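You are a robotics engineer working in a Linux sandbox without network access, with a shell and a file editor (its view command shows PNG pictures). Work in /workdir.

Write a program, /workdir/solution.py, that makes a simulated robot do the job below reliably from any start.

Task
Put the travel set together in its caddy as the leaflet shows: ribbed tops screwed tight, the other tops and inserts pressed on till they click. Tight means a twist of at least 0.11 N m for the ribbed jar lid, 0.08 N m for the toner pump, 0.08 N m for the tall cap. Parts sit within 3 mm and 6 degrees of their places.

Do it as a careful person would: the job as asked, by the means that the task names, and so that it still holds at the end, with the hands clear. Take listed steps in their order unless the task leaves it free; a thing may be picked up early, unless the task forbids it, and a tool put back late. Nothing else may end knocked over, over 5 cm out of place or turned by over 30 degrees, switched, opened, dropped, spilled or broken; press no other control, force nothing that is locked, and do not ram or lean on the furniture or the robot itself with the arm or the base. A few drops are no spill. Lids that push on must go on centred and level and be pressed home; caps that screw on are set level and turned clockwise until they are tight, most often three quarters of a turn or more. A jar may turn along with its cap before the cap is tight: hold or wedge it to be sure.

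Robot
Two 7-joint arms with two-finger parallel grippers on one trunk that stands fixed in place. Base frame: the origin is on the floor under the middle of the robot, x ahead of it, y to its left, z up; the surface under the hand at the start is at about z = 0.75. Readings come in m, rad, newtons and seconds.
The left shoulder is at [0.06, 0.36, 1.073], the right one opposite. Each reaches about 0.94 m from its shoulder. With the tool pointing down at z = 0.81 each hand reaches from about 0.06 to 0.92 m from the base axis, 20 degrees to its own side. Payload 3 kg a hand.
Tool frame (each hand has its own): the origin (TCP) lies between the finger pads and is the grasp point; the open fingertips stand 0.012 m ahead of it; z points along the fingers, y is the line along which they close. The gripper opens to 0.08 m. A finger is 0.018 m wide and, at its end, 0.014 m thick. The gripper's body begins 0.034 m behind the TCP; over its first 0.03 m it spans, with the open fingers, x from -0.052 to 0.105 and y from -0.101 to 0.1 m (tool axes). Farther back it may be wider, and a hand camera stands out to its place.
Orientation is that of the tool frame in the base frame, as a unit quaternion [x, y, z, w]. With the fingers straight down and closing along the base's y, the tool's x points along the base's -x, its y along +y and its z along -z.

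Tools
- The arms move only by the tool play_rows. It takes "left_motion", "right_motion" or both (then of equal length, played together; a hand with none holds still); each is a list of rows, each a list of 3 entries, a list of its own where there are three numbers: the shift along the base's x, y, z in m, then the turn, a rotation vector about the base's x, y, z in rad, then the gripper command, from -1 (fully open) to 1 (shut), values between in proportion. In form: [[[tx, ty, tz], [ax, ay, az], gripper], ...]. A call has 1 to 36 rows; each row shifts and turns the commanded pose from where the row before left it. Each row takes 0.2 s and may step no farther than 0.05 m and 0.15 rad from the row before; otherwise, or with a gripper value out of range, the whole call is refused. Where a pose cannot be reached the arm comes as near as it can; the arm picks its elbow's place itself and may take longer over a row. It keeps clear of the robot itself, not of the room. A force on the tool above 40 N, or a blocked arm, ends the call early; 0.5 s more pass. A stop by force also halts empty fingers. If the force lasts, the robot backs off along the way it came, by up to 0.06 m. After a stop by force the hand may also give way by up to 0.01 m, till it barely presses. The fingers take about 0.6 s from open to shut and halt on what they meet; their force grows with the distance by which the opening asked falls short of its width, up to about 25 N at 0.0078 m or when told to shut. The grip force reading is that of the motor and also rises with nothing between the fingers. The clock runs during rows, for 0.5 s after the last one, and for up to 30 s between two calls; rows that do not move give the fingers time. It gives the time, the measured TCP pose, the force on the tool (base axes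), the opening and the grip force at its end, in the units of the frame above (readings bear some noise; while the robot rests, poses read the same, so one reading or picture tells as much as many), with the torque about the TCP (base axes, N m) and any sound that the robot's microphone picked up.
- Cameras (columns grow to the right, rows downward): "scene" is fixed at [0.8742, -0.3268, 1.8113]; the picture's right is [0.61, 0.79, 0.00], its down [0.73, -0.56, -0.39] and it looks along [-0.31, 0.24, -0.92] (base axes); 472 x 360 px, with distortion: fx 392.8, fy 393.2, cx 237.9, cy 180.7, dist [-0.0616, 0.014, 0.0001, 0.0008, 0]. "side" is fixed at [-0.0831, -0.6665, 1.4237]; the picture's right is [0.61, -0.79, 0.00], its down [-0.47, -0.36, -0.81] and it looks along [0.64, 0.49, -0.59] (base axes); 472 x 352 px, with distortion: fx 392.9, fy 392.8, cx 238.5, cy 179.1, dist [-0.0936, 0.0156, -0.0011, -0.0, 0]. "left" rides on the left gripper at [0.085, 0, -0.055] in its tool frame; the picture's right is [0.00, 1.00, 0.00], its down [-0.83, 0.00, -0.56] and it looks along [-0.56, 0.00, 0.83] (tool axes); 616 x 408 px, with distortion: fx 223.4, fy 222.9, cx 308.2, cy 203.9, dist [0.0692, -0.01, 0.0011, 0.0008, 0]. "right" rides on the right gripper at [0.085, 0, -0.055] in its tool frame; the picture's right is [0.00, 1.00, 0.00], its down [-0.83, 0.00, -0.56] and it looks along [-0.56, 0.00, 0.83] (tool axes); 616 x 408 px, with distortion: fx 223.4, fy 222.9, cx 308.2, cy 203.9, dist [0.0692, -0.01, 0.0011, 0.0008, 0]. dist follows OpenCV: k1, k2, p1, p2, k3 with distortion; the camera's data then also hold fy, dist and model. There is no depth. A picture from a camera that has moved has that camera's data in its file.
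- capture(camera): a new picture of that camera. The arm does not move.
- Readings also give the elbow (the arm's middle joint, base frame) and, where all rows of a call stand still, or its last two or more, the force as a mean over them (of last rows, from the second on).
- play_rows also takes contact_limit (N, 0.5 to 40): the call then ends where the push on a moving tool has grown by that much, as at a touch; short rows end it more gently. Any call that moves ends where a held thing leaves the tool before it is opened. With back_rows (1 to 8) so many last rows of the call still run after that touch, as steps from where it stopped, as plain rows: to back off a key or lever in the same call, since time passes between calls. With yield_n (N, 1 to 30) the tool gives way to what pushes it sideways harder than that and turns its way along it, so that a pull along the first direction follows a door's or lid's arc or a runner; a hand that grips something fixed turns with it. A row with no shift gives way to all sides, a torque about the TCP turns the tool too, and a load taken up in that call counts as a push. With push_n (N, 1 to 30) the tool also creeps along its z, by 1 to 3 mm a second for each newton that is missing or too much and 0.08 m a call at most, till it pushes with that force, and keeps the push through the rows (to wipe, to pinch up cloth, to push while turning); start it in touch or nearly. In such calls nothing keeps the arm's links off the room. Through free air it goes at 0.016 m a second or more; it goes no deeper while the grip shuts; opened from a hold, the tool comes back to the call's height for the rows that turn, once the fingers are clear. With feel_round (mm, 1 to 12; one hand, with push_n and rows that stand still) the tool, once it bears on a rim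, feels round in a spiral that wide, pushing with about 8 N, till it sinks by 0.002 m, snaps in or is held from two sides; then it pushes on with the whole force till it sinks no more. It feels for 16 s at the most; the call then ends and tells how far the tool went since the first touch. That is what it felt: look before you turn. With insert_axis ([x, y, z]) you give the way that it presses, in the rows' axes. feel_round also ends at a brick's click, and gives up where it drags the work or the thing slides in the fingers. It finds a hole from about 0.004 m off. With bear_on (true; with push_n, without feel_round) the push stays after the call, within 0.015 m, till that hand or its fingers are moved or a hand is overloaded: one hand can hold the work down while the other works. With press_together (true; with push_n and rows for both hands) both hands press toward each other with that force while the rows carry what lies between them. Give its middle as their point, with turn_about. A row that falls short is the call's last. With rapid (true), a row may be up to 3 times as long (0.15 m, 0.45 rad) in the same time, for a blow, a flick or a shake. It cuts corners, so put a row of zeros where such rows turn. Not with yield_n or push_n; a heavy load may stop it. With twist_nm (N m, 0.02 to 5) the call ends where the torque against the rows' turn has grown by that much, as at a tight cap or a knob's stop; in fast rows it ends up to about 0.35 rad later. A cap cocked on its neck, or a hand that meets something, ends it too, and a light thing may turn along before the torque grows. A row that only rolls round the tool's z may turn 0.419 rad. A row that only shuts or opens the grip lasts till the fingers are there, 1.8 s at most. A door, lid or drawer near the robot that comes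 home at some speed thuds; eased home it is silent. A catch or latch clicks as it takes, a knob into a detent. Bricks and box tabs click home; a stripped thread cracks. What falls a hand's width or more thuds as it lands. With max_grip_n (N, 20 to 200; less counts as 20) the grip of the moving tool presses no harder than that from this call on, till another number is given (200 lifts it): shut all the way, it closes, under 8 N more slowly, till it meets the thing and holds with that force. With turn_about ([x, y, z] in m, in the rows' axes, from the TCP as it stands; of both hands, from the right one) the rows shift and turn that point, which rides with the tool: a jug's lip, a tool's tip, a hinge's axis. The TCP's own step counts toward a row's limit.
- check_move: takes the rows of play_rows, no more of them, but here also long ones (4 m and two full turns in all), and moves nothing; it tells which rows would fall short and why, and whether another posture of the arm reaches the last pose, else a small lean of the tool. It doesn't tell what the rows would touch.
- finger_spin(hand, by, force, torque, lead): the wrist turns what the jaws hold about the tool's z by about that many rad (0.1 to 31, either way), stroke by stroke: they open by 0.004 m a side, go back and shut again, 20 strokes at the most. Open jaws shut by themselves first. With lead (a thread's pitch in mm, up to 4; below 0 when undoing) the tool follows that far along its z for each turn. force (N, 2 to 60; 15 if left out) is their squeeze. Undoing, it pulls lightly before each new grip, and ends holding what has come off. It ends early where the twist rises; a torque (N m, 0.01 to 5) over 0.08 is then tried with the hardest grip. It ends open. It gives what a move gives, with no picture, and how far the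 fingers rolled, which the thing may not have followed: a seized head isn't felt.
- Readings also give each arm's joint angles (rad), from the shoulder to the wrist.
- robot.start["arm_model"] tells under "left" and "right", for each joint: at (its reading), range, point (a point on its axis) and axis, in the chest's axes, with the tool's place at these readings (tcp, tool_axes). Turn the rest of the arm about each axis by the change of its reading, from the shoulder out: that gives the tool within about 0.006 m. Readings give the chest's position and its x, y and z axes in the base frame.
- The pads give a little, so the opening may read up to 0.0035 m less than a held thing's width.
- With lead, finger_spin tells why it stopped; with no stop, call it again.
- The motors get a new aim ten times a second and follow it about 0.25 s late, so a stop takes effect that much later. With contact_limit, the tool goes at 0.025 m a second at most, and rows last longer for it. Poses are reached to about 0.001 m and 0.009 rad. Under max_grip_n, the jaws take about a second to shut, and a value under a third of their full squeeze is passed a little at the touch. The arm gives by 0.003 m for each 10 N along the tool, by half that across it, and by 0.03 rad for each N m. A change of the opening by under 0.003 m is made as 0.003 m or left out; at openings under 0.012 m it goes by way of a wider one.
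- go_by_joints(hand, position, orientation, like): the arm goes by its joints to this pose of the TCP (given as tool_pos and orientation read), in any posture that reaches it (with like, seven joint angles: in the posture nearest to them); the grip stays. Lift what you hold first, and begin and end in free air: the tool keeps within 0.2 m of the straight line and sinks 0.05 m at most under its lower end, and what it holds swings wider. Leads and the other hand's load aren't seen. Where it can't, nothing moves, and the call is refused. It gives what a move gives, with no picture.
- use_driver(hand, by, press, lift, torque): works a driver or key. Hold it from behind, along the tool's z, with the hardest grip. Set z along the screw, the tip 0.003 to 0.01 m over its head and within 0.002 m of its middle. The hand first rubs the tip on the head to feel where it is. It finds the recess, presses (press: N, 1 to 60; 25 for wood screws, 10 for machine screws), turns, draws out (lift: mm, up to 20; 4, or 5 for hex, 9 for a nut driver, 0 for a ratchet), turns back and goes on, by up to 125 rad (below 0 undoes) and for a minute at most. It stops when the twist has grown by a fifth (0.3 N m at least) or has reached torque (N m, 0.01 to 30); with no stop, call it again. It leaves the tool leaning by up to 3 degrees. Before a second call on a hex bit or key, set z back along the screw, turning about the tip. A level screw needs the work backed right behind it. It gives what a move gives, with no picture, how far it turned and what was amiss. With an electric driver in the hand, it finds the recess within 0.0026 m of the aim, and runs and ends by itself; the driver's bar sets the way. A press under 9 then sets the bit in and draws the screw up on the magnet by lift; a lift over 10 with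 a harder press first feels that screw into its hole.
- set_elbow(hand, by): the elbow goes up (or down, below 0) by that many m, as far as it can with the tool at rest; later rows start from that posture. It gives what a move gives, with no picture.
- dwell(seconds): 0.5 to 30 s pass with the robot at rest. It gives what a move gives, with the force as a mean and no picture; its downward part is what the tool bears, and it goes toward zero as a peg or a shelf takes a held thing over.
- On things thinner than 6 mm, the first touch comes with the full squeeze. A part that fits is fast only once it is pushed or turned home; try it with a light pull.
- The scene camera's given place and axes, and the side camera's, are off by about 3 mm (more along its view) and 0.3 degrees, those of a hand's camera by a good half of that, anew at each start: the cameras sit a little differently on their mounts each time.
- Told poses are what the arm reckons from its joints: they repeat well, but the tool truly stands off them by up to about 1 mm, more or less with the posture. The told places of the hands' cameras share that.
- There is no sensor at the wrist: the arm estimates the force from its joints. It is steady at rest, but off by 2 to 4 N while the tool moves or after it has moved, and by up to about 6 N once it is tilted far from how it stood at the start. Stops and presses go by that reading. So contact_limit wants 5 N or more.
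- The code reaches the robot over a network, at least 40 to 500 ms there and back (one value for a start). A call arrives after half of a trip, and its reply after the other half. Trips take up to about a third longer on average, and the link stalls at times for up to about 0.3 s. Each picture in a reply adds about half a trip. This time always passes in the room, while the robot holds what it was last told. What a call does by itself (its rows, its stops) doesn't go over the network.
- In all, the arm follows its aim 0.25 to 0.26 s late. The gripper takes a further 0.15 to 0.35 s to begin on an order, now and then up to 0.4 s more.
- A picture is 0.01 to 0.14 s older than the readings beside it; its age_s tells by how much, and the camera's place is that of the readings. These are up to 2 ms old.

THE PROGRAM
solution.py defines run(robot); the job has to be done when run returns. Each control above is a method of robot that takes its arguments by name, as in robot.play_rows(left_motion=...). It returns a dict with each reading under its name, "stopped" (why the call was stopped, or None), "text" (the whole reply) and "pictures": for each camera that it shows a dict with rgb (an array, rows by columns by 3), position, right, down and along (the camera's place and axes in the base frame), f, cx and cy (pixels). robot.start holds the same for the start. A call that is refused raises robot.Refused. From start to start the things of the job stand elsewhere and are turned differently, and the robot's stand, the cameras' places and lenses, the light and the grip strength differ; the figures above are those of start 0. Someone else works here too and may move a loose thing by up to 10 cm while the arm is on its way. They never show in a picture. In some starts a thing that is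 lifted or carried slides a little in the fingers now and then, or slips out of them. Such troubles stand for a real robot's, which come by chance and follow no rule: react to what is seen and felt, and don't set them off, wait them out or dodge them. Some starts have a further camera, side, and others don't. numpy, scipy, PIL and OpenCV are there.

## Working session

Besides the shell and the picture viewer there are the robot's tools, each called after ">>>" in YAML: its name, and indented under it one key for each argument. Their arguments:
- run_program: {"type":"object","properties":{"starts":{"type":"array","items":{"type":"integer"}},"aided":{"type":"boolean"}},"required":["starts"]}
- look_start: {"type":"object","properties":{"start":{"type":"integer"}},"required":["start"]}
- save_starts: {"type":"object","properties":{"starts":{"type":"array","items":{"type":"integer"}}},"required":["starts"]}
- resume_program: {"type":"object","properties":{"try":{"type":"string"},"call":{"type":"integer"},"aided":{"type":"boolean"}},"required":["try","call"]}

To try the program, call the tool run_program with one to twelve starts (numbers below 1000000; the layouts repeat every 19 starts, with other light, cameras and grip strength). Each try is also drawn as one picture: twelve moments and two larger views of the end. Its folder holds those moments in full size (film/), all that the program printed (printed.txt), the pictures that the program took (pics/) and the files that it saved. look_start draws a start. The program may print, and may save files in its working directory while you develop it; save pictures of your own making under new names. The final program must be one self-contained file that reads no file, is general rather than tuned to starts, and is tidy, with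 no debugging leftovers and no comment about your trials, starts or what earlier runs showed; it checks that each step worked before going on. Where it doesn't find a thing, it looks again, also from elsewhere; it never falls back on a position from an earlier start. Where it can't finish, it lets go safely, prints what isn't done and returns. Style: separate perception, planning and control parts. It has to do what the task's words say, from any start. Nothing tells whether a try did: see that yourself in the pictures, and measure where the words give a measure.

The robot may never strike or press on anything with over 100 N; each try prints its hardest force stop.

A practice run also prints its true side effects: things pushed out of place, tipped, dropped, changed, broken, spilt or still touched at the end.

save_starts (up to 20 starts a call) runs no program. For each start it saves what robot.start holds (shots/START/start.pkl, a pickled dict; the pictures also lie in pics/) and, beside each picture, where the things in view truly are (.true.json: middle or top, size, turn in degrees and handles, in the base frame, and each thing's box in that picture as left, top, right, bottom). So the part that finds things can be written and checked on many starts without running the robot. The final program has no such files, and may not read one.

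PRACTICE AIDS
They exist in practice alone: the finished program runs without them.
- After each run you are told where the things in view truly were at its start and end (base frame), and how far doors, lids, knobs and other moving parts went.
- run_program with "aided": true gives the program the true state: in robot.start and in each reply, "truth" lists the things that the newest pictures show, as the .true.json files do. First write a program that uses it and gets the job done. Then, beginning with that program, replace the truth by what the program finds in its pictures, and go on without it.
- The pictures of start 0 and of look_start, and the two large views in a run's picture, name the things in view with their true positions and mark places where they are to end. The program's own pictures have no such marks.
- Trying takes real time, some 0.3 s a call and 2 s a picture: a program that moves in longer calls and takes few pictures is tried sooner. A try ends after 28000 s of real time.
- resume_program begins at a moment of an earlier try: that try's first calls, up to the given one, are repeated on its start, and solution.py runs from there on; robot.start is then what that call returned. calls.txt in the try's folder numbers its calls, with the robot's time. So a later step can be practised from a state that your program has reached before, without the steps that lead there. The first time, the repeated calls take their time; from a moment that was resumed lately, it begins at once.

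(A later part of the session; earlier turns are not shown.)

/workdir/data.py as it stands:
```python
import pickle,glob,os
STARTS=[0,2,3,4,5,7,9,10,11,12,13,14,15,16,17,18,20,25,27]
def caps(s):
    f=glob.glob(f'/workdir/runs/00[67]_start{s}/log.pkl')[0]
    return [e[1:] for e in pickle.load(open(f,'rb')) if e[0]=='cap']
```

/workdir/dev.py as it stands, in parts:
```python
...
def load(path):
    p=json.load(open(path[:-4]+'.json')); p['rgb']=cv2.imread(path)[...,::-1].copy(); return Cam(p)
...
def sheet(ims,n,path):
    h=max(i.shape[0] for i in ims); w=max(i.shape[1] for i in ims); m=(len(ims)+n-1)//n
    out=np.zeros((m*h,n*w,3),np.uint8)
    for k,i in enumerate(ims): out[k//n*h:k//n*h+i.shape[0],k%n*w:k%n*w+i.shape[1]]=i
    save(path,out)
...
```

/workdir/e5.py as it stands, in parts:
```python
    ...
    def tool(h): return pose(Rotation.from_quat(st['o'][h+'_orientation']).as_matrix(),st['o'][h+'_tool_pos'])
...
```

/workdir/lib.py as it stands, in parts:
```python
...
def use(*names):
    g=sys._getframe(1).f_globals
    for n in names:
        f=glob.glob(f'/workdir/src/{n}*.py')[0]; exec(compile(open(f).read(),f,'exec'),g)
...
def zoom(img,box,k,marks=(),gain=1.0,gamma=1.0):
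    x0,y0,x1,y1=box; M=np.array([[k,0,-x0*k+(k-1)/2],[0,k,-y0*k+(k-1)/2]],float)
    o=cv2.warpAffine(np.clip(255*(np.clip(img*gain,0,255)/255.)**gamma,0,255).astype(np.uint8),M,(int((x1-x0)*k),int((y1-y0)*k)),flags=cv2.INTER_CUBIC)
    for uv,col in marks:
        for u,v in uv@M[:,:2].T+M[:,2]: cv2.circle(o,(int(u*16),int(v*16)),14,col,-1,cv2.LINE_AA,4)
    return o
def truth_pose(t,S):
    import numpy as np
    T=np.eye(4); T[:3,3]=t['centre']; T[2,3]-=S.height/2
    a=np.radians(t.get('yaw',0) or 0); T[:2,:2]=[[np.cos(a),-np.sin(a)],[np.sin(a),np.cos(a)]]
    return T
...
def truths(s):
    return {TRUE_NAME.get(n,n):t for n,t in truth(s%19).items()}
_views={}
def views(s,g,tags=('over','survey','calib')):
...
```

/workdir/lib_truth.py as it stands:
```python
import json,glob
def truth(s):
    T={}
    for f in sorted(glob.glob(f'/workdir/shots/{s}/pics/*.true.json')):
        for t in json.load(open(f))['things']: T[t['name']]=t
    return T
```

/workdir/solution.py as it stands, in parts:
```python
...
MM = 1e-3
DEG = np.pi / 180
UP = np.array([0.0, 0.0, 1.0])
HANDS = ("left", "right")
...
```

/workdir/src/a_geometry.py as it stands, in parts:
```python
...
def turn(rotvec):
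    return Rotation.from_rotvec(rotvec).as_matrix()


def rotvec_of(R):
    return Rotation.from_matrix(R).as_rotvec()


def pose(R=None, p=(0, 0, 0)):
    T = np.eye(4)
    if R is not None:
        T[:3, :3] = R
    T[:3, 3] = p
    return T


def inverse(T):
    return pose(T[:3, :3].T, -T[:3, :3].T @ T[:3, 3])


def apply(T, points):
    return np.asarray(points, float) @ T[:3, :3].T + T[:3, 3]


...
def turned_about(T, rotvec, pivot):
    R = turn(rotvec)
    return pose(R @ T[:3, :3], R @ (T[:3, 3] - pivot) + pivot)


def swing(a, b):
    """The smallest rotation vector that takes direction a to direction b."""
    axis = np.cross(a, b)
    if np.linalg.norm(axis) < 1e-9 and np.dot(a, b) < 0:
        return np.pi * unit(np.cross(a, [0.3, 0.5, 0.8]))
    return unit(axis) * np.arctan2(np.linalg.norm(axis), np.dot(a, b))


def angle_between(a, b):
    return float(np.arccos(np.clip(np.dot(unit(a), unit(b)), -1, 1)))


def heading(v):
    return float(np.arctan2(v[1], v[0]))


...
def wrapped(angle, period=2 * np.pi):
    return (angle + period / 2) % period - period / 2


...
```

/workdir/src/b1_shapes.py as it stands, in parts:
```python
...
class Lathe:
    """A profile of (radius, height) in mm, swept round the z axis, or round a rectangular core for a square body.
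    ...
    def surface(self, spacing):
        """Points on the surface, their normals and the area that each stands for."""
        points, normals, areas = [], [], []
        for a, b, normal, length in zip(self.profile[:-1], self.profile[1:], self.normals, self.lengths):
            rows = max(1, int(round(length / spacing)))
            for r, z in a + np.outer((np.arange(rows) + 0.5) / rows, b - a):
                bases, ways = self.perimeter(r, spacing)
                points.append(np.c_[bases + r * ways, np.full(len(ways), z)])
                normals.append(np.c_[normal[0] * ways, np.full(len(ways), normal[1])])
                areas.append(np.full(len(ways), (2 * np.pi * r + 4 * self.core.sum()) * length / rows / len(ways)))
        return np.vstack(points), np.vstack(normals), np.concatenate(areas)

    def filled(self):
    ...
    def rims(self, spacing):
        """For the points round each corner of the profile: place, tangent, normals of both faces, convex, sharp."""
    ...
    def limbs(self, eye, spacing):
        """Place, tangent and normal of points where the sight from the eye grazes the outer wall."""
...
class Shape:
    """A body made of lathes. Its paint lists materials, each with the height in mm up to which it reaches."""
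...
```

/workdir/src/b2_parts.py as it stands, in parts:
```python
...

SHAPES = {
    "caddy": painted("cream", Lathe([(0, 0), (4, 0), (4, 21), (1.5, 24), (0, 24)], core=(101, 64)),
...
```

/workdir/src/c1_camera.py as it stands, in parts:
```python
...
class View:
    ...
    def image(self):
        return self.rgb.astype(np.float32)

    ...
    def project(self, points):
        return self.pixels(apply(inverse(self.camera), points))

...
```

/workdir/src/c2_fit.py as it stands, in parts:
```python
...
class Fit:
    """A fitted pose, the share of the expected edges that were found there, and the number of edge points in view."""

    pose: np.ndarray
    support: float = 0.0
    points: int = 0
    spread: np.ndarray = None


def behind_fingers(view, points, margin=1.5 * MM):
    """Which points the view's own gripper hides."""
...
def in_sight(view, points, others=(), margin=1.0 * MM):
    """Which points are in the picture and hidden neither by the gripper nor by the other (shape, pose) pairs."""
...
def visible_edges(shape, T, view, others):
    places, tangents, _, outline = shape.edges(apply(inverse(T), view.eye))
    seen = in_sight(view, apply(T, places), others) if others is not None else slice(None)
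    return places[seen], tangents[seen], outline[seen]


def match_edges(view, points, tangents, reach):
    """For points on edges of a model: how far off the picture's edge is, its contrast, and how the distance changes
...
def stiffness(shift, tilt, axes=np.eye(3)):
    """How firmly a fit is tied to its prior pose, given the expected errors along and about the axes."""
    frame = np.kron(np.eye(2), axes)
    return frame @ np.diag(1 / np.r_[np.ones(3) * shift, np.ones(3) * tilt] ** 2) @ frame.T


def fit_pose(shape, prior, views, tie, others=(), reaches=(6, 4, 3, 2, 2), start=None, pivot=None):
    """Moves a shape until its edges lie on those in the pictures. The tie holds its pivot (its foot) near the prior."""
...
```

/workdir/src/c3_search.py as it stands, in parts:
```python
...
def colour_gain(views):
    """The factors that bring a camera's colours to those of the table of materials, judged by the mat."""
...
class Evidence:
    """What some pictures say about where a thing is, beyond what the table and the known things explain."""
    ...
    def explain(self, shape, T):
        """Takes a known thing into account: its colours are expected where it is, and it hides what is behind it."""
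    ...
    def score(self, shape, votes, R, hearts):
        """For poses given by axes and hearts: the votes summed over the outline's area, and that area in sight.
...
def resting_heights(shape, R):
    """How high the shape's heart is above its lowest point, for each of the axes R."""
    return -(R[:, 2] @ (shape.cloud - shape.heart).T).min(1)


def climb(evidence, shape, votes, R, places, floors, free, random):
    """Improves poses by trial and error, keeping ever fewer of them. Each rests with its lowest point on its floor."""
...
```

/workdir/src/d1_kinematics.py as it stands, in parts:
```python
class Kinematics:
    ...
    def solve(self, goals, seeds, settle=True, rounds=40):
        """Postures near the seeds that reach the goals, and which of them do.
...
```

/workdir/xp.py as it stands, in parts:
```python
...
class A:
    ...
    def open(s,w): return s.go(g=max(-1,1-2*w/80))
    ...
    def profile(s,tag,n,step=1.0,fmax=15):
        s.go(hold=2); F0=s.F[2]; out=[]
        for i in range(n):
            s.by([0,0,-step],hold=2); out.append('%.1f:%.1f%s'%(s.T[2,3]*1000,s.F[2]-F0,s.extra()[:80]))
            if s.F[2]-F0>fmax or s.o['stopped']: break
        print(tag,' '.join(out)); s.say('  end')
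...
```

```bash
cd /workdir && cat > src/c4_find.py <<'E'


LOOSE_ORDER = ("square jar", "toner bottle", "jar lid", "talc shaker", "roller bottle", "tall cap", "talc cap", "cream refill",
               "brush handle", "brush head", "lip balm", "toner pump", "sifter", "balm cap", "pump button", "roller ball",
               "ball holder", "wide cover", "narrow cover")
LEAFLET_LEAN = 31 * DEG
STAND_ON_MAT = pose(None, [88 * MM, 101 * MM, 6 * MM])


def tilt_of(T):
    return angle_between(T[:3, 2], UP)


def upright(T, pivot=np.zeros(3)):
    return turned_about(T, swing(T[:3, 2], UP), apply(T, pivot))


def flipped(shape, T):
    return turned_about(T, np.pi * T[:3, 0], apply(T, shape.middle))


def around(point, radius):
    return np.asarray(point)[:2] - radius, np.asarray(point)[:2] + radius


def attitudes(shape):
    """A spread of the ways in which a loose part may stand, lean or lie."""
    tilts = [(0, 1), (0, 2), (25, 4), (60, 6), (90, 12), (180, 1)]
    spins = [0, 45 * DEG] if shape.square else [0]
    return [turn(way * UP) @ turn([0, tilt * DEG, 0]) @ turn(spin * UP) for tilt, count in tilts
            for way in np.arange(count) * 2 * np.pi / count for spin in spins[:2 if tilt < 30 else 1]]


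def judged(evidence, shape, votes, fit):
    total, seen = evidence.score(shape, votes, fit.pose[None, :3, :3], apply(fit.pose, shape.heart)[None])
    fit.fill, fit.worth = float(total[0] / max(seen[0], 0.05)), float(total[0] / max(seen[0], 0.05) ** 0.5 + fit.support)
    return fit


def candidates(evidence, shape, votes, area, axes, floors, free, random):
    """The few distinct poses that cover the shape's colours best."""
    heights = {round(floors(np.mean(area, 0)) + height, 2) for height in resting_heights(shape, np.array(axes))[[0, -2 * free]]}
    spots = evidence.spots(shape, votes, area, heights, 4)
    seeds = list(itertools.product(spots, axes))
    if not seeds:
        return []
    places = np.array([place for place, _ in seeds])
    found = []
    for T in climb(evidence, shape, votes, np.array([R for _, R in seeds]), places, [floors(p) for p in places], free, random):
        marks = apply(T, [np.zeros(3), 2 * shape.middle, [shape.radius * (shape.square and not free), 0, 0]])
        if all(np.abs(marks - other).max() > 0.25 * shape.half_width for _, other in found):
            found.append((T, marks))
    return [T for T, _ in found[:3]]


def find_standing(shape, evidence, area, yaws, random, lean=0.0):
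    """Finds a large thing that stands on the table at about one of the yaws."""
    votes = evidence.votes(shape)
    axes = [turn(yaw * UP) @ turn([0, lean, 0]) for yaw in yaws]
    poses = candidates(evidence, shape, votes, area, axes, lambda _: TABLE, False, random)
    if shape is SHAPES["caddy"]:
        poses += [T @ pose(turn(np.pi * UP)) for T in poses]
    tie = stiffness([5 * MM, 5 * MM, 1 * MM], [0.002, 0.002, 0.05])
    fits = [judged(evidence, shape, votes, fit_pose(shape, T, evidence.views, tie)) for T in poses]
    return max(fits, key=lambda fit: fit.worth, default=None)


def fit_loose(shape, T, views, others):
    """Fits a loose part; one that all but stands upright is taken to do so."""
    fit = fit_pose(shape, T, views, stiffness(4 * MM, 0.2), others, (4, 3, 3, 2, 2), pivot=shape.heart)
    if tilt_of(fit.pose) < 14 * DEG:
        prior = upright(fit.pose, shape.heart)
        prior[2, 3] = TABLE if abs(prior[2, 3] - TABLE) < 3 * MM else MAT if abs(prior[2, 3] - MAT) < 5 * MM else prior[2, 3]
        tie = stiffness([3 * MM, 3 * MM, 0.7 * MM], [0.002, 0.002, 0.1])
        level_fit = fit_pose(shape, prior, views, tie, others, (3, 2, 2))
        if level_fit.support > fit.support - (0.1 if tilt_of(fit.pose) < 5 * DEG else 0.02):
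            return level_fit
    return fit


def find_loose(name, evidence, area, others, random):
    """Finds a part that stands, leans or lies within the area."""
    shape = SHAPES[name]
    votes = evidence.votes(shape)
    poses = candidates(evidence, shape, votes, area, attitudes(shape), lambda _: (TABLE + MAT) / 2, True, random)
    fits = [judged(evidence, shape, votes, fit_loose(shape, T, evidence.views, others)) for T in poses]
    if not fits:
        return None
    best = max(fits, key=lambda fit: fit.worth)
    if tilt_of(best.pose) > 45 * DEG:
        fits.append(judged(evidence, shape, votes, fit_loose(shape, flipped(shape, best.pose), evidence.views, others)))
    return max(fits, key=lambda fit: fit.worth - 0.1 * (tilt_of(fit.pose) > 135 * DEG))
E
python - <<'E'
s=open('/workdir/src/c2_fit.py').read()
s=s.replace("    spread: np.ndarray = None\n","    spread: np.ndarray = None\n    fill: float = 0.0\n    worth: float = 0.0\n")
open('/workdir/src/c2_fit.py','w').write(s)
E
cat > t_det.py <<'E'
from lib import *
use('a_','b1','b2','b3','b4','c1','c2','c3','c4')
RIGHT={'roller ball','talc shaker','brush handle','tall cap','sifter','brush head','talc cap','wide cover'}
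def prep(s):
    V=views(s,globals())
    for h in HANDS:
        g=colour_gain([v for v in views(s,globals(),('over','survey')) if v.hand==h])
        for v in V:
            if v.hand==h: v.gain=g
def detect(s):
    t0=time.time(); prep(s); rng=np.random.default_rng(0); O=views(s,globals(),('over',)); A=views(s,globals(),('over','survey')); F={}
    E=Evidence(A,('wood',))
    F['left mat']=find_standing(SHAPES['mat'],E,([0.15,0.0],[0.85,0.6]),[0],rng)
    F['right mat']=find_standing(SHAPES['mat'],E,([0.15,-0.7],[0.85,-0.1]),[0],rng)
    mid=(F['left mat'].pose[:3,3]+F['right mat'].pose[:3,3])/2
    E=Evidence(A)
    F['leaflet']=find_standing(SHAPES['leaflet'],E,(mid[:2]+[0.15,-0.1],mid[:2]+[0.4,0.5]),[-0.2,0,0.2],rng,LEAFLET_LEAN); E.explain(SHAPES['leaflet'],F['leaflet'].pose)
    F['basket']=find_standing(SHAPES['basket'],E,(mid[:2]+[0.2,-0.5],mid[:2]+[0.45,0.0]),[-0.2,0,0.2],rng); E.explain(SHAPES['basket'],F['basket'].pose)
    F['caddy']=find_standing(SHAPES['caddy'],E,around(mid,0.17),np.arange(8)*np.pi/8,rng)
    F['pump stand']=fit_pose(SHAPES['pump stand'],F['left mat'].pose@STAND_ON_MAT,A,stiffness([3*MM,3*MM,1*MM],0.002))
    t1=time.time()
    for h in HANDS:
        E=Evidence([v for v in A if v.hand==h]); others=[]
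        for n in ('leaflet','basket','caddy','pump stand'): E.explain(SHAPES[n],F[n].pose)
        others=[(SHAPES[n],F[n].pose) for n in ('caddy','pump stand')]
        for n in LOOSE_ORDER:
            if (n in RIGHT)!=(h=='right'): continue
            f=find_loose(n,E,around(F[h+' mat'].pose[:3,3],0.25),others,rng)
            if f is None: continue
            F[n]=f; E.explain(SHAPES[n],f.pose); others.append((SHAPES[n],f.pose))
    TT=truths(s); bad=[]
    for n,f in F.items():
        if n in TT:
            e=(apply(f.pose,SHAPES[n].middle)-TT[n]['centre'])*1000; dt=tilt_of(f.pose)/DEG-TT[n]['tilt']
            if n=='caddy': dt=wrapped(heading(f.pose[:3,0])-TT[n]['yaw']*DEG)/DEG
            if np.abs(e).max()>3 or (abs(dt)>5 and n!='roller ball'): bad.append('%s e=%s tilt %.0f/%d sup %.2f fill %.2f'%(n,e.round(0),tilt_of(f.pose)/DEG,TT[n]['tilt'],f.support,f.fill))
        elif f.support<0.45 or (f.fill<0.3 and n!='pump stand'): bad.append('%s? sup %.2f fill %.2f'%(n,f.support,f.fill))
    print(s,'%.0f+%.0fs'%(t1-t0,time.time()-t1),' | '.join(bad),[n for n in LOOSE_ORDER if n not in F] or '',flush=True)
    pickle.dump({n:(f.pose,f.support,f.fill) for n,f in F.items()},open(f'tmp/det{s}.pkl','wb'))
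    import lib; lib._views.clear()
if __name__=='__main__':
    for s in (list(map(int,sys.argv[1:])) or STARTS): detect(s)
E
cat > t_over.py <<'E'
from lib import *
use('a_','b1','b2','b3','b4','c1','c2')
ims=[]
for s in map(int,sys.argv[1:]):
    F=pickle.load(open(f'tmp/det{s}.pkl','rb'))
    for v in views(s,globals(),('over',)):
        marks=[]
        for n,(T,_,_) in F.items():
            S=SHAPES['mat' if n.endswith('mat') else n]; marks.append((v.project(apply(T,visible_edges(S,T,v,())[0])),(255,255,0) if S.reach<0.1 else (255,0,255)))
        ims.append(zoom(v.image,(100,90,500,390),2.2,marks))
sheet(ims,2,'tmp/a.png')
E
python t_det.py 0 4 && python t_over.py 0 4
```

```text
0 4+5s left mat? sup 0.15 fill 0.31 | right mat? sup 0.13 fill 0.32 | leaflet? sup 0.28 fill 0.64 | pump stand? sup 0.05 fill 0.00 | cream refill e=[202.  22. -11.] tilt 104/0 sup 0.35 fill 0.93 | toner pump e=[283. -83.  -1.] tilt 98/90 sup 0.24 fill 0.89 | tall cap e=[416.  57.   7.] tilt 39/15 sup 0.00 fill 0.00 | sifter? sup 0.29 fill 0.68 | wide cover? sup 0.25 fill 0.51 
4 4+5s left mat? sup 0.09 fill 0.39 | right mat? sup 0.11 fill 0.48 | pump stand? sup 0.14 fill 0.00 | toner bottle e=[-1. -0. -4.] tilt 75/71 sup 0.57 fill 0.76 | cream refill e=[214. -56. -12.] tilt 90/0 sup 0.08 fill 0.96 | toner pump e=[ 66. -12.   0.] tilt 103/90 sup 0.27 fill 0.94 | ball holder e=[ 244. -208.    5.] tilt 114/0 sup 0.25 fill 0.66 | narrow cover e=[290. -99.  -1.] tilt 78/0 sup 0.21 fill 0.79 | talc shaker e=[-2. -0. -6.] tilt 179/0 sup 0.66 fill 0.84 | roller ball e=[ 137. -150.   -8.] tilt 22/0 sup 0.32 fill 0.87 | wide cover? sup 0.65 fill 0.29 
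```

View /workdir/tmp/a.png

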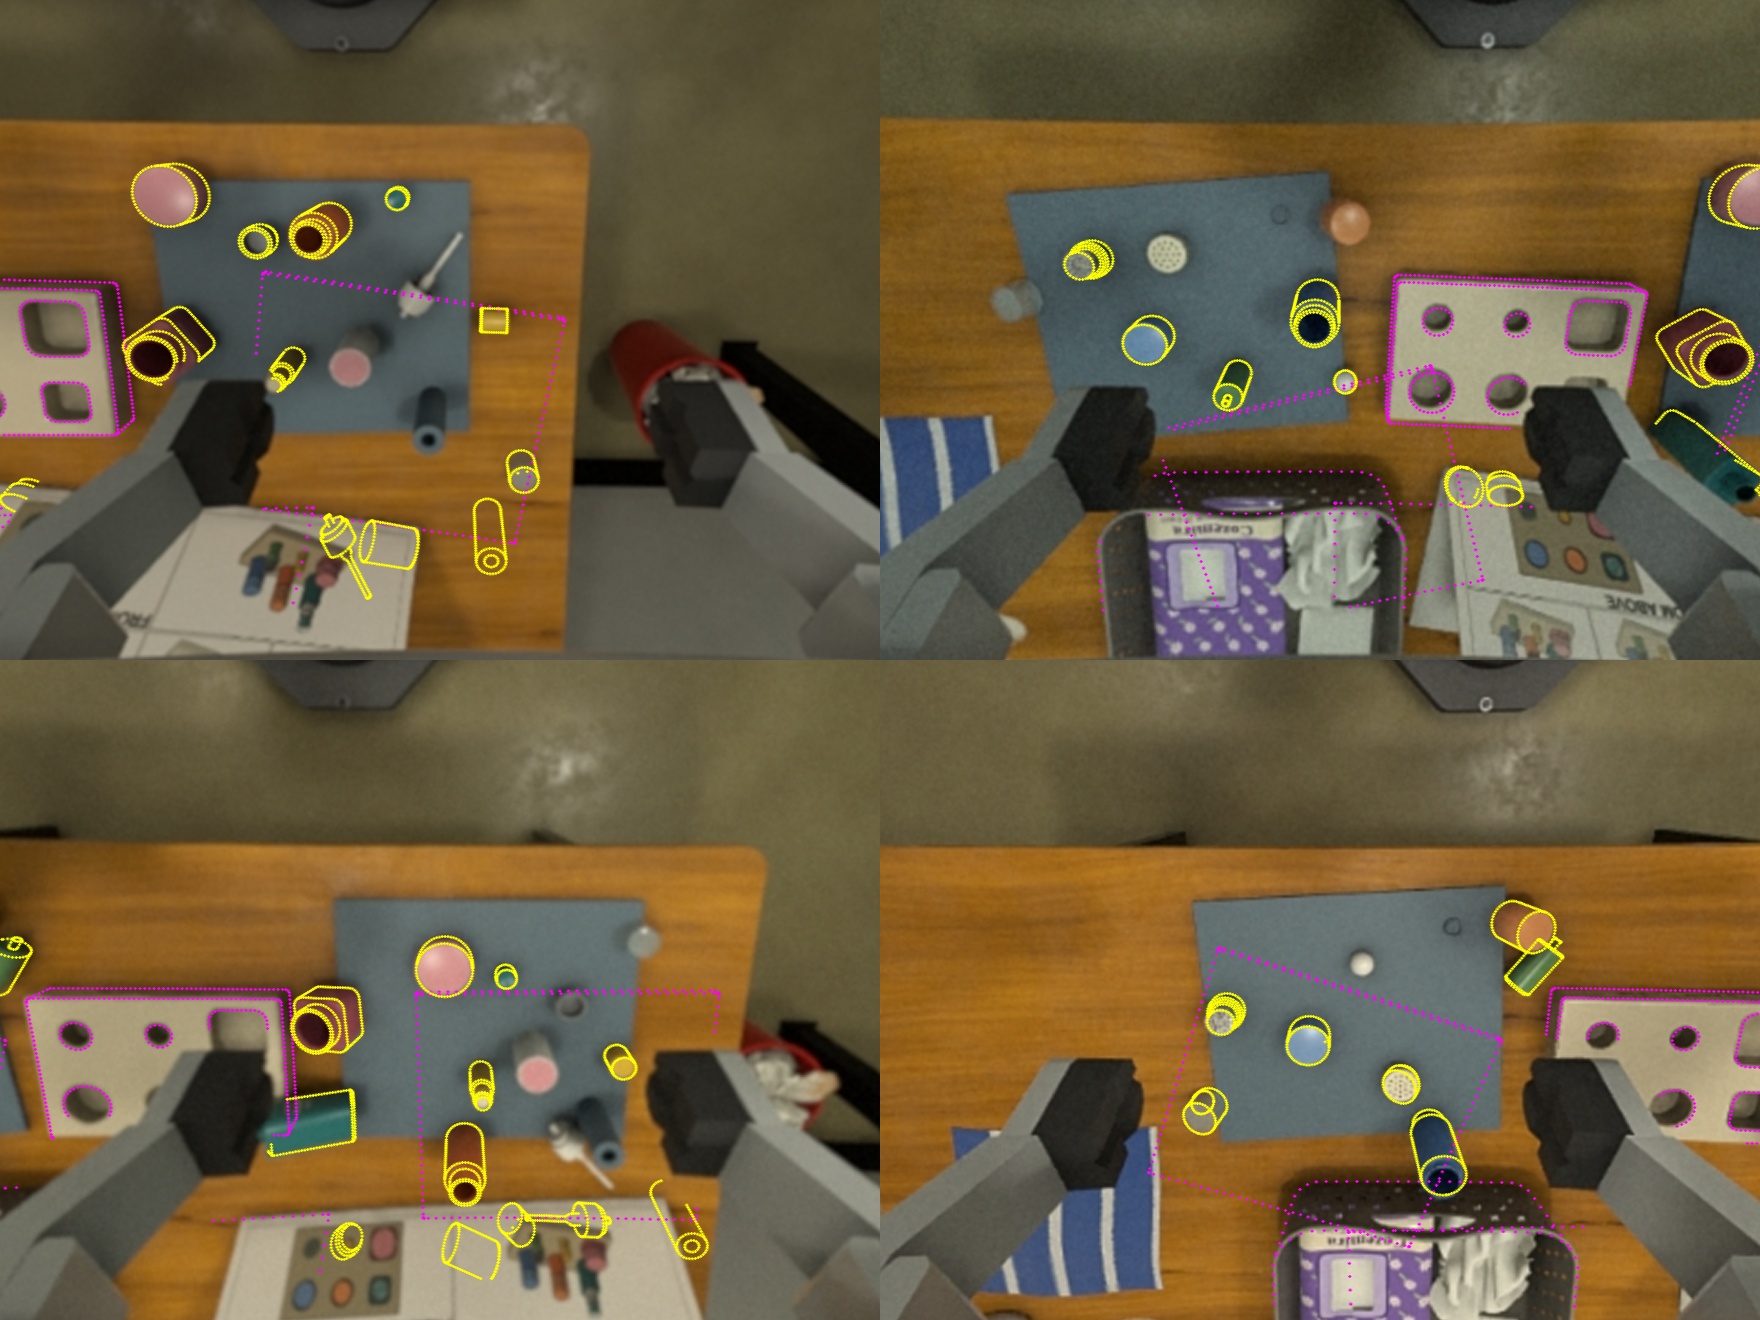

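```bash
cd /workdir && python - <<'E'
s=open('/workdir/src/b1_shapes.py').read()
s=s.replace('''        return np.vstack(points), np.vstack(normals), np.concatenate(areas)
''','''        if self.core.all():
            counts = np.ceil(2 * self.core / spacing).astype(int)
            face = (np.array(list(np.ndindex(*counts))) + 0.5) / counts * 2 * self.core - self.core
            for (_, z), way in ((self.profile[0], -UP), (self.profile[-1], UP)):
                points.append(np.c_[face, np.full(len(face), z)])
                normals.append(np.tile(way, (len(face), 1)))
                areas.append(np.full(len(face), 4 * self.core.prod() / len(face)))
        return np.vstack(points), np.vstack(normals), np.concatenate(areas)
''')
open('/workdir/src/b1_shapes.py','w').write(s)
E
(python t_det.py 0 2 3 4 5 7 9 10 11 12 > tmp/o1 &  python t_det.py 13 14 15 16 17 18 20 25 27 > tmp/o2; wait); cat tmp/o1 tmp/o2 | cut -c1-420
```

```text
0 5+5s leaflet? sup 0.30 fill 0.62 | cream refill e=[207.  15. -11.] tilt 93/0 sup 0.29 fill 0.95 | toner pump e=[ 253. -118.   -0.] tilt 111/90 sup 0.29 fill 0.90 | roller ball e=[ -75. -287.   -4.] tilt 134/0 sup 0.22 fill 0.90 | wide cover? sup 0.30 fill 0.60 
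2 5+5s cream refill e=[280. 301.  -5.] tilt 69/0 sup 0.17 fill 0.80 | balm cap e=[100. 127. -10.] tilt 87/0 sup 0.19 fill 0.69 | brush handle e=[ 1. -1. -9.] tilt 180/0 sup 0.82 fill 0.85 
3 5+5s pump stand? sup 0.43 fill 0.00 | lip balm e=[-35. 212. -25.] tilt 88/0 sup 0.17 fill 0.70 | narrow cover e=[ 0. -0. -1.] tilt 0/90 sup 0.45 fill 0.68 
4 4+5s left mat? sup 0.40 fill 0.67 | pump stand? sup 0.33 fill 0.00 | square jar e=[-1. -1.  1.] tilt 8/15 sup 0.45 fill 0.81 | toner pump e=[-35. -29.   2.] tilt 95/90 sup 0.37 fill 0.51 | roller ball e=[ 136. -147.   -9.] tilt 44/0 sup 0.36 fill 0.87 | wide cover? sup 0.03 fill 0.67 
5 4+5s lip balm e=[-124.  192.  -20.] tilt 98/0 sup 0.10 fill 0.72 | toner pump e=[ 62. 165.  -1.] tilt 96/90 sup 0.17 fill 0.91 
7 6+5s toner pump e=[50. 95. 21.] tilt 52/88 sup 0.20 fill 0.85 
9 4+5s left mat? sup 0.39 fill 0.67 | pump stand? sup 0.27 fill 0.00 | lip balm e=[-12. 193. -24.] tilt 89/0 sup 0.22 fill 0.72 | toner pump e=[-42.   5.  10.] tilt 122/89 sup 0.32 fill 0.47 | talc shaker e=[-0.  1. -6.] tilt 180/0 sup 0.66 fill 0.92 
10 4+5s lip balm e=[-62. 393. -15.] tilt 91/0 sup 0.17 fill 0.71 | ball holder e=[-1.  1. -1.] tilt 27/0 sup 0.52 fill 0.38 
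11 4+5s left mat? sup 0.35 fill 0.62 | toner pump e=[ 97. 144.  -4.] tilt 94/90 sup 0.24 fill 0.86 | ball holder e=[1. 0. 1.] tilt 91/0 sup 0.47 fill 0.46 
12 3+4s lip balm e=[-96. 191. -12.] tilt 63/0 sup 0.10 fill 0.73 | toner pump e=[ 63. 190.   2.] tilt 93/90 sup 0.19 fill 0.81 | balm cap e=[  6. -72.   2.] tilt 20/0 sup 0.49 fill 0.71 
13 6+5s lip balm e=[ 77. 295. -21.] tilt 101/0 sup 0.04 fill 0.71 | toner pump e=[ 60. 175.  16.] tilt 123/90 sup 0.23 fill 0.85 | talc shaker e=[-0. -0. -5.] tilt 180/0 sup 0.65 fill 0.86 
14 5+5s toner pump e=[-1. -0.  3.] tilt 97/90 sup 0.58 fill 0.78 
15 4+4s leaflet? sup 0.37 fill 0.76 | lip balm e=[-190.  189.  -11.] tilt 76/0 sup 0.04 fill 0.69 | toner pump e=[177. 157.   4.] tilt 103/90 sup 0.13 fill 0.92 
16 4+5s toner pump e=[-42. -12.   6.] tilt 108/89 sup 0.30 fill 0.57 | balm cap e=[112. 113.   0.] tilt 91/89 sup 0.08 fill 0.81 
17 4+5s leaflet? sup 0.29 fill 0.63 | cream refill e=[191. 144.  -7.] tilt 108/0 sup 0.30 fill 0.96 | toner pump e=[277. -76.   4.] tilt 101/89 sup 0.24 fill 0.89 | balm cap e=[ 0. -0.  2.] tilt 0/90 sup 0.41 fill 0.70 
18 5+5s toner pump e=[ 97. 186.  -9.] tilt 77/90 sup 0.22 fill 0.86 
20 4+5s left mat? sup 0.42 fill 0.51 | right mat? sup 0.35 fill 0.77 | lip balm e=[-67. 209. -19.] tilt 83/0 sup 0.10 fill 0.77 | toner pump e=[  3. 217.   2.] tilt 92/88 sup 0.23 fill 0.85 | balm cap e=[163. -52.   2.] tilt 5/0 sup 0.59 fill 0.82 
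25 5+5s toner pump e=[189. 120.   4.] tilt 94/90 sup 0.22 fill 0.80 
27 5+5s toner pump e=[100. 115.   4.] tilt 97/88 sup 0.21 fill 0.90 | narrow cover e=[ 0.  1. -0.] tilt 0/89 sup 0.43 fill 0.75 
```

```bash
cd /workdir && cat > b2.tmpl <<'E'


def cap(radius, height, bore, depth, bevel, dome=0.0):
    """A cap that is open below, with a bevelled and perhaps domed top."""
    crown = [(0.5 * radius, height - 0.25 * dome)] if dome else []
    return Lathe([(0, depth), (bore, depth), (bore, 0), (radius, 0), (radius, height - dome - bevel),
                  (radius - bevel, height - dome), *crown, (0, height)])


def body(half, corner, height, foot, shoulder):
    """A square body with rounded corners and a bevelled foot and shoulder; without a corner, a round one."""
    corner = corner or half
    return Lathe([(0, 0), (corner - foot, 0), (corner, foot), (corner, height - shoulder), (corner - shoulder, height),
                  (0, height)], core=(half - corner, half - corner))


def tube(foot, top, radius, bore, floor):
    return Lathe([(0, foot), (radius, foot), (radius, top), (bore, top), (bore, floor), (0, floor)])


def steps(*sections):
    """Cylinders on top of each other, each given by its radius and the height of its top."""
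    feet = [0] + [top for _, top in sections]
    return Lathe([(0, 0), *((r, z) for (r, top), foot in zip(sections, feet) for z in (foot, top)), (0, feet[-1])])


def well(name, radius, flat=0):
    return Lathe([(radius + 3, 24), (radius, 24), (radius, 6)], (flat, flat), WELLS[name], hollow=True)


def painted(material, *lathes, **more):
    return Shape(*lathes, paint=[(material, None)], **more)


TABLE = 0.75
MAT = 0.756
WELL_FLOOR = 6 * MM
WELLS = {"toner bottle": (-68, 34), "roller bottle": (0, 34), "talc shaker": (68, 34),
         "square jar": (-68, -34), "lip balm": (0, -34), "brush handle": (68, -34)}

SHAPES = {
    "caddy": painted("cream", Lathe([(0, 0), (~4, 0), (~4, ~21), (~1.5, 24), (0, 24)], core=(101, ~64)),
                     well("toner bottle", ~9, ~9.8), well("roller bottle", ~18.3), well("talc shaker", ~19.8),
                     well("square jar", ~11.5, ~13.3), well("lip balm", ~10.8), well("brush handle", ~12.8), spacing=4 * MM),
    "leaflet": painted("paper", Lathe([(0, 0), (1, 0), (1, 298), (0, 298)], core=(0.01, ~208)), spacing=10 * MM),
    "basket": Shape(Lathe([(0, 0), (~30, 0), (40, ~64), (0, 64)], core=(125, ~92)), paint=[("wicker", 60), ("wares", None)],
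                    spacing=10 * MM),
    "mat": painted("mat", Lathe([(0, 0), (1, 0), (1, 6), (0, 6)], core=(~119, ~134)), spacing=8 * MM),
    "pump stand": painted("mat", tube(0, ~57, ~13, ~6, 5)),
    "square jar": painted("maroon", body(~24, ~9, ~30, ~2, ~2), tube(28, ~41, ~19.5, ~17.5, 33)),
    "toner bottle": painted("teal", body(~18, ~8, ~72, ~2, ~3), tube(70, ~84, ~9, ~7.3, 75)),
    "jar lid": painted("pink", cap(~24, 23, 21, 20, ~1, ~1.5)),
    "talc shaker": painted("navy", body(~19, 0, ~56, ~2, ~2), tube(54, ~66, ~15.3, ~13.3, 59)),
    "roller bottle": painted("orange", body(~17.5, 0, ~54, ~2, ~2), tube(52, ~65, ~13, ~11, 57)),
    "tall cap": painted("peach", cap(~17.5, 37, 15, 33, ~1, ~1.5)),
    "talc cap": painted("sky", cap(~18.6, ~22, 16.3, 19, 0.8, 1)),
    "cream refill": Shape(body(~16.5, 0, ~47, ~1.5, 0.3), paint=[("white", 46), ("pink", None)]),
    "brush handle": painted("green", body(~12, 0, ~45.5, ~2, ~1), tube(43, ~54, ~2.7, 0.1, 50)),
    "brush head": Shape(steps((~15.7, ~9), (~13.6, ~13.5), (~11.5, ~25)), paint=[("green", 14), ("bristle", None)]),
    "lip balm": Shape(body(~10, 0, ~32, ~1.5, 0.8), steps((~7.7, ~45.5), (~6.2, ~50)), paint=[("yellow", 46), ("wax", None)]),
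    "toner pump": painted("white", steps((~2, ~44), (~4.5, ~57), (~13.5, ~74), (~11, ~79), (~2.5, 89))),
    "sifter": painted("cream", steps((12.8, ~6), (~15.5, ~16))),
    "balm cap": painted("yellow", cap(~10.5, ~23, ~8.5, 20, 0.6), spacing=2 * MM),
    "pump button": painted("teal", cap(~8.7, ~14, 2.7, 9, 0.6, 0.6), spacing=2 * MM),
    "roller ball": painted("white", Lathe([(10 * np.sin(a).round(6), 10 - 10 * np.cos(a)) for a in np.linspace(0, np.pi, 15)]),
                           spacing=2 * MM),
    "ball holder": painted("grey", steps((10.3, 10)), tube(~7.5, ~20.5, ~13, ~10.6, 12), spacing=2 * MM),
    "wide cover": Shape(cap(~16, ~23, 14.6, 20, 0.4), paint=[("haze", 22), ("frost", None)]),
    "narrow cover": Shape(cap(~13.3, ~25, 12.1, 22, 0.4), paint=[("haze", 24), ("frost", None)]),
}
E
sed 's/~//g' b2.tmpl > src/b2_parts.py
cat > shape_fit.py <<'E'
# refines the ~ numbers of b2.tmpl on instances: name -> list of (pose, views, others, tie)
import re
from scipy.spatial import cKDTree
def entry(text,name):
    i=text.index('    "%s": '%name,text.index('SHAPES = {')); j=re.search(r'\n(    "|\})',text[i:]).start()+i
    return i+len(name)+8,j-1
def raw_edges(S,eye):
    return np.vstack([S.rims[:,:3]]+[l[:,:3] for lathe in S.lathes for l in lathe.limbs(eye,S.spacing)])
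def refine(name,instances,rounds=3,sigma=0.7):
    text=open('b2.tmpl').read(); i,j=entry(text,name); src=text[i:j]
    x=np.array([float(t) for t in re.findall(r'~([\d.]+)',src)]); x0=x.copy()
    if not len(x): return
    def code(x,mark='',f='%.4f'):
        it=iter(x); return re.sub(r'~[\d.]+',lambda m:mark+(f%next(it)).rstrip('0').rstrip('.'),src)
    build=lambda x: eval('('+code(x)+')')
    poses=[T for T,*_ in instances]
    for r in range(rounds):
        S=build(x); P=[build(x+0.3*e) for e in np.eye(len(x))]; A=np.eye(len(x))/sigma**2; b=(x0-x)/sigma**2; sup=[]
        for k,(T0,V,others,tie) in enumerate(instances):
            f=fit_pose(S,T0,V,tie,others,(3,2,2),start=poses[k]); T=poses[k]=f.pose; sup.append(f.support); rows=[]
            for v in V:
                pl,tg,_=visible_edges(S,T,v,others)
                if len(pl)<6: continue
                pts=apply(T,pl); gap,c,slope,length=match_edges(v,pts,tg@T[:3,:3].T,2.5); eye=apply(inverse(T),v.eye); D=[]
                for Q in P:
                    E=raw_edges(Q,eye); d=E[cKDTree(E).query(pl)[1]]-pl; d-=tg*(d*tg).sum(1,keepdims=True); d[np.linalg.norm(d,axis=1)>0.6*MM]=0
                    D.append(((d@T[:3,:3].T)*slope).sum(1)/0.3)
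                w=np.minimum(length*S.spacing/4,1)*np.clip(c/0.05-0.3,0,1)/(1+(gap/1.0)**2)**2/1.2**2
                rows.append(np.c_[gap,w,np.array(D).T,slope,np.cross(pts-T[:3,3],slope)])
            if not rows: continue
            rows=np.vstack(rows); g,w,J,K=rows[:,0],rows[:,1],rows[:,2:-6],rows[:,-6:]
            err=np.r_[T0[:3,3]-T[:3,3],rotvec_of(T0[:3,:3]@T[:3,:3].T)]
            H=(K.T*w)@K+tie; B=(J.T*w)@K
            A+=(J.T*w)@J-B@np.linalg.solve(H,B.T); b+=(J.T*w)@g-B@np.linalg.solve(H,(K.T*w)@g+tie@err)
        if r==0: s0=np.mean(sup)
        x=np.maximum(x+np.clip(1.3*np.linalg.solve(A,b),-0.8,0.8),0.3)
    print(name,len(instances),'sup %.2f->%.2f'%(s0,np.mean(sup)),' '.join('%g>%.1f'%p for p in zip(x0,x)),flush=True)
    text=open('b2.tmpl').read(); i,j=entry(text,name); text=text[:i]+code(x,'~','%.1f')+text[j:]
    open('b2.tmpl','w').write(text); open('src/b2_parts.py','w').write(text.replace('~',''))
E
cat > good.py <<'E'
def good_poses(s):
    F=pickle.load(open(f'tmp/det{s}.pkl','rb')); TT=truths(s); G={}
    for n,(T,sup,fill) in F.items():
        if n in TT:
            t=TT[n]; e=np.abs(apply(T,SHAPES[n].middle)-t['centre']).max()
            if t['tilt']==0 and not (e<3*MM and tilt_of(T)<1*DEG): T=truth_pose(t,SHAPES[n]); T[2,3]=t['foot_top_z'][0]; G[n]=T
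            elif e<4*MM and abs(tilt_of(T)/DEG-t['tilt'])<8: G[n]=T
        elif n.endswith('mat') or n in('pump stand','basket') or (sup>0.45 and fill>0.2): G[n]=T
    return G
E
cat > t_shape.py <<'E'
from lib import *
use('a_','b1','b2','b3','b4','c1','c2','c3','c4'); exec(open('shape_fit.py').read()); exec(open('good.py').read())
from collections import defaultdict
I=defaultdict(list)
for s in STARTS:
    G=good_poses(s); V=views(s,globals())
    for v in V: v.image=v.rgb
    for n,T in G.items():
        m='mat' if n.endswith('mat') else n; S=SHAPES[m]; c=apply(T,S.middle)
        others=[(SHAPES[k],U) for k,U in G.items() if k!=n and k in SHAPES and k not in('leaflet','basket')]
        h='left' if c[1]>G['caddy'][1,3] or n=='leaflet' else 'right'
        W=[v for v in V if v.hand==h and in_sight(v,apply(T,S.points)).mean()>0.5]; W.sort(key=lambda v:np.linalg.norm(v.eye-c)); W=W[:5]
        up=tilt_of(T)<1*DEG or n=='leaflet'
        if up: T=T.copy(); T[2,3]=TABLE if T[2,3]<0.753 else MAT
        if len(W)>1: I[m].append((T,W,others,stiffness([3*MM,3*MM,0.5*MM],[0.002,0.002,0.1]) if up else stiffness(3*MM,0.1)))
def sample_(image,pixels,f=sample): return f(image,pixels).astype(np.float32) if image.dtype!=np.uint8 else f(as_float(image),pixels)
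_c={}
def as_float(im):
    if id(im) not in _c:
        if len(_c)>12: _c.clear()
        _c[id(im)]=im.astype(np.float32)
    return _c[id(im)]
sample=sample_
for n in (sys.argv[1:] or I): refine(n,I[n])
E
time python t_shape.py
```

```text
mat 38 sup 0.62->0.82 119>118.1 134>133.3
basket 17 sup 0.59->0.66 30>29.2 64>63.0 92>91.7
caddy 19 sup 0.71->0.75 4>3.4 4>3.7 21>22.6 1.5>2.9 64>64.0 9>9.2 9.8>9.6 18.3>18.3 19.8>19.7 11.5>11.9 13.3>12.8 10.8>10.7 12.8>12.7
pump stand 19 sup 0.55->0.62 57>58.6 13>13.3 6>5.8
square jar 19 sup 0.61->0.72 24>23.7 9>10.8 30>31.1 2>0.6 2>1.0 41>40.2 19.5>19.5 17.5>16.9
toner bottle 19 sup 0.62->0.73 18>17.5 8>7.4 72>71.6 2>0.5 3>1.0 84>83.4 9>9.0 7.3>7.3
jar lid 19 sup 0.73->0.84 24>23.8 1>0.3 1.5>0.6
roller bottle 19 sup 0.67->0.70 17.5>17.3 54>54.5 2>0.7 2>1.2 65>64.1 13>13.1 11>11.1
cream refill 19 sup 0.81->0.83 16.5>16.4 47>46.3 1.5>1.1
lip balm 19 sup 0.69->0.77 10>9.8 32>31.8 1.5>0.5 7.7>7.9 45.5>44.4 6.2>6.7 50>48.7
balm cap 17 sup 0.80->0.84 10.5>10.2 23>22.8 8.5>8.4
pump button 19 sup 0.81->0.82 8.7>8.8 14>14.2
ball holder 19 sup 0.77->0.80 7.5>7.0 20.5>19.4 13>12.9 10.6>10.5
narrow cover 17 sup 0.66->0.69 13.3>13.1 25>24.5
talc shaker 19 sup 0.62->0.65 19>18.9 56>55.5 2>0.3 2>2.5 66>64.9 15.3>15.3 13.3>13.5
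tall cap 19 sup 0.54->0.58 17.5>17.2 1>1.4 1.5>1.6
talc cap 19 sup 0.79->0.80 18.6>18.7 22>21.0
brush handle 19 sup 0.63->0.67 12>11.8 45.5>45.4 2>0.3 1>1.1 54>53.6 2.7>2.6
brush head 19 sup 0.70->0.77 15.7>16.0 9>8.3 13.6>13.6 13.5>12.4 11.5>12.1 25>23.9
sifter 19 sup 0.61->0.65 6>5.4 15.5>15.9 16>14.8
toner pump 4 sup 0.70->0.73 2>1.7 44>44.3 4.5>4.2 57>57.5 13.5>13.7 74>73.8 11>10.9 79>79.3 2.5>2.3
wide cover 17 sup 0.55->0.63 16>15.8 23>24.5
real	0m59.655s
user	0m59.299s
sys	0m0.494s
```

```bash
cd /workdir && cat > t_val.py <<'E'
from lib import *
use('a_','b1','b2','b3','b4','c1','c2')
S=SHAPES['caddy']; A=[];B=[];Z=[];Z2=[];MO=[]
wells=Shape(Lathe([(0,0),(1,0),(1,1),(0,1)]),*S.lathes[1:],paint=S.paint,spacing=2*MM)
for s in STARTS:
    t=truths(s)['caddy']; T0=pose(turn(t['yaw']*DEG*UP),[*t['centre'][:2],0.75])
    for h in HANDS:
        W=[v for v in views(s,globals(),('calib',)) if v.hand==h and v.opening>0.07 and v.eye[2]<0.95]
        if len(W)<4: continue
        T1=fit_pose(S,T0,W,stiffness(5*MM,[0.001,0.001,0.03]),reaches=(10,7,5,3,2,2,2)).pose
        P=np.array([(fit_pose(wells,T1,[w],stiffness(5*MM,[0.001,0.001,0.03]),reaches=(3,2,2,2)).pose-T0)[:3,3]/MM for w in W])
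        # common xy + tool-frame offset
        J=np.vstack([np.c_[np.eye(2),w.tool[:2,:2]] for w in W]); x=np.linalg.lstsq(J,P[:,:2].ravel(),rcond=None)[0]
        B.append(np.r_[x,P[:,2].mean(),T1[2,3]/MM-750,np.std(J@x-P[:,:2].ravel())]); MO.append((W[0].mount-CAMERA_MOUNT)[:3,3]/MM)
    import lib; lib._views.clear()
B=np.array(B); print(len(B),'x y toolx tooly z zfull res\n',B.mean(0),'\n',B.std(0)); print(np.mean(MO,0),np.std(MO,0))
E
python t_val.py
```

```text
32 x y toolx tooly z zfull res
 [-0.1   0.29 -0.13 -0.03 -2.3  -2.02  0.13] 
 [0.93 0.81 0.28 0.22 0.34 0.45 0.08]
[-0.    0.13  0.4 ] [1.31 0.9  1.76]
```

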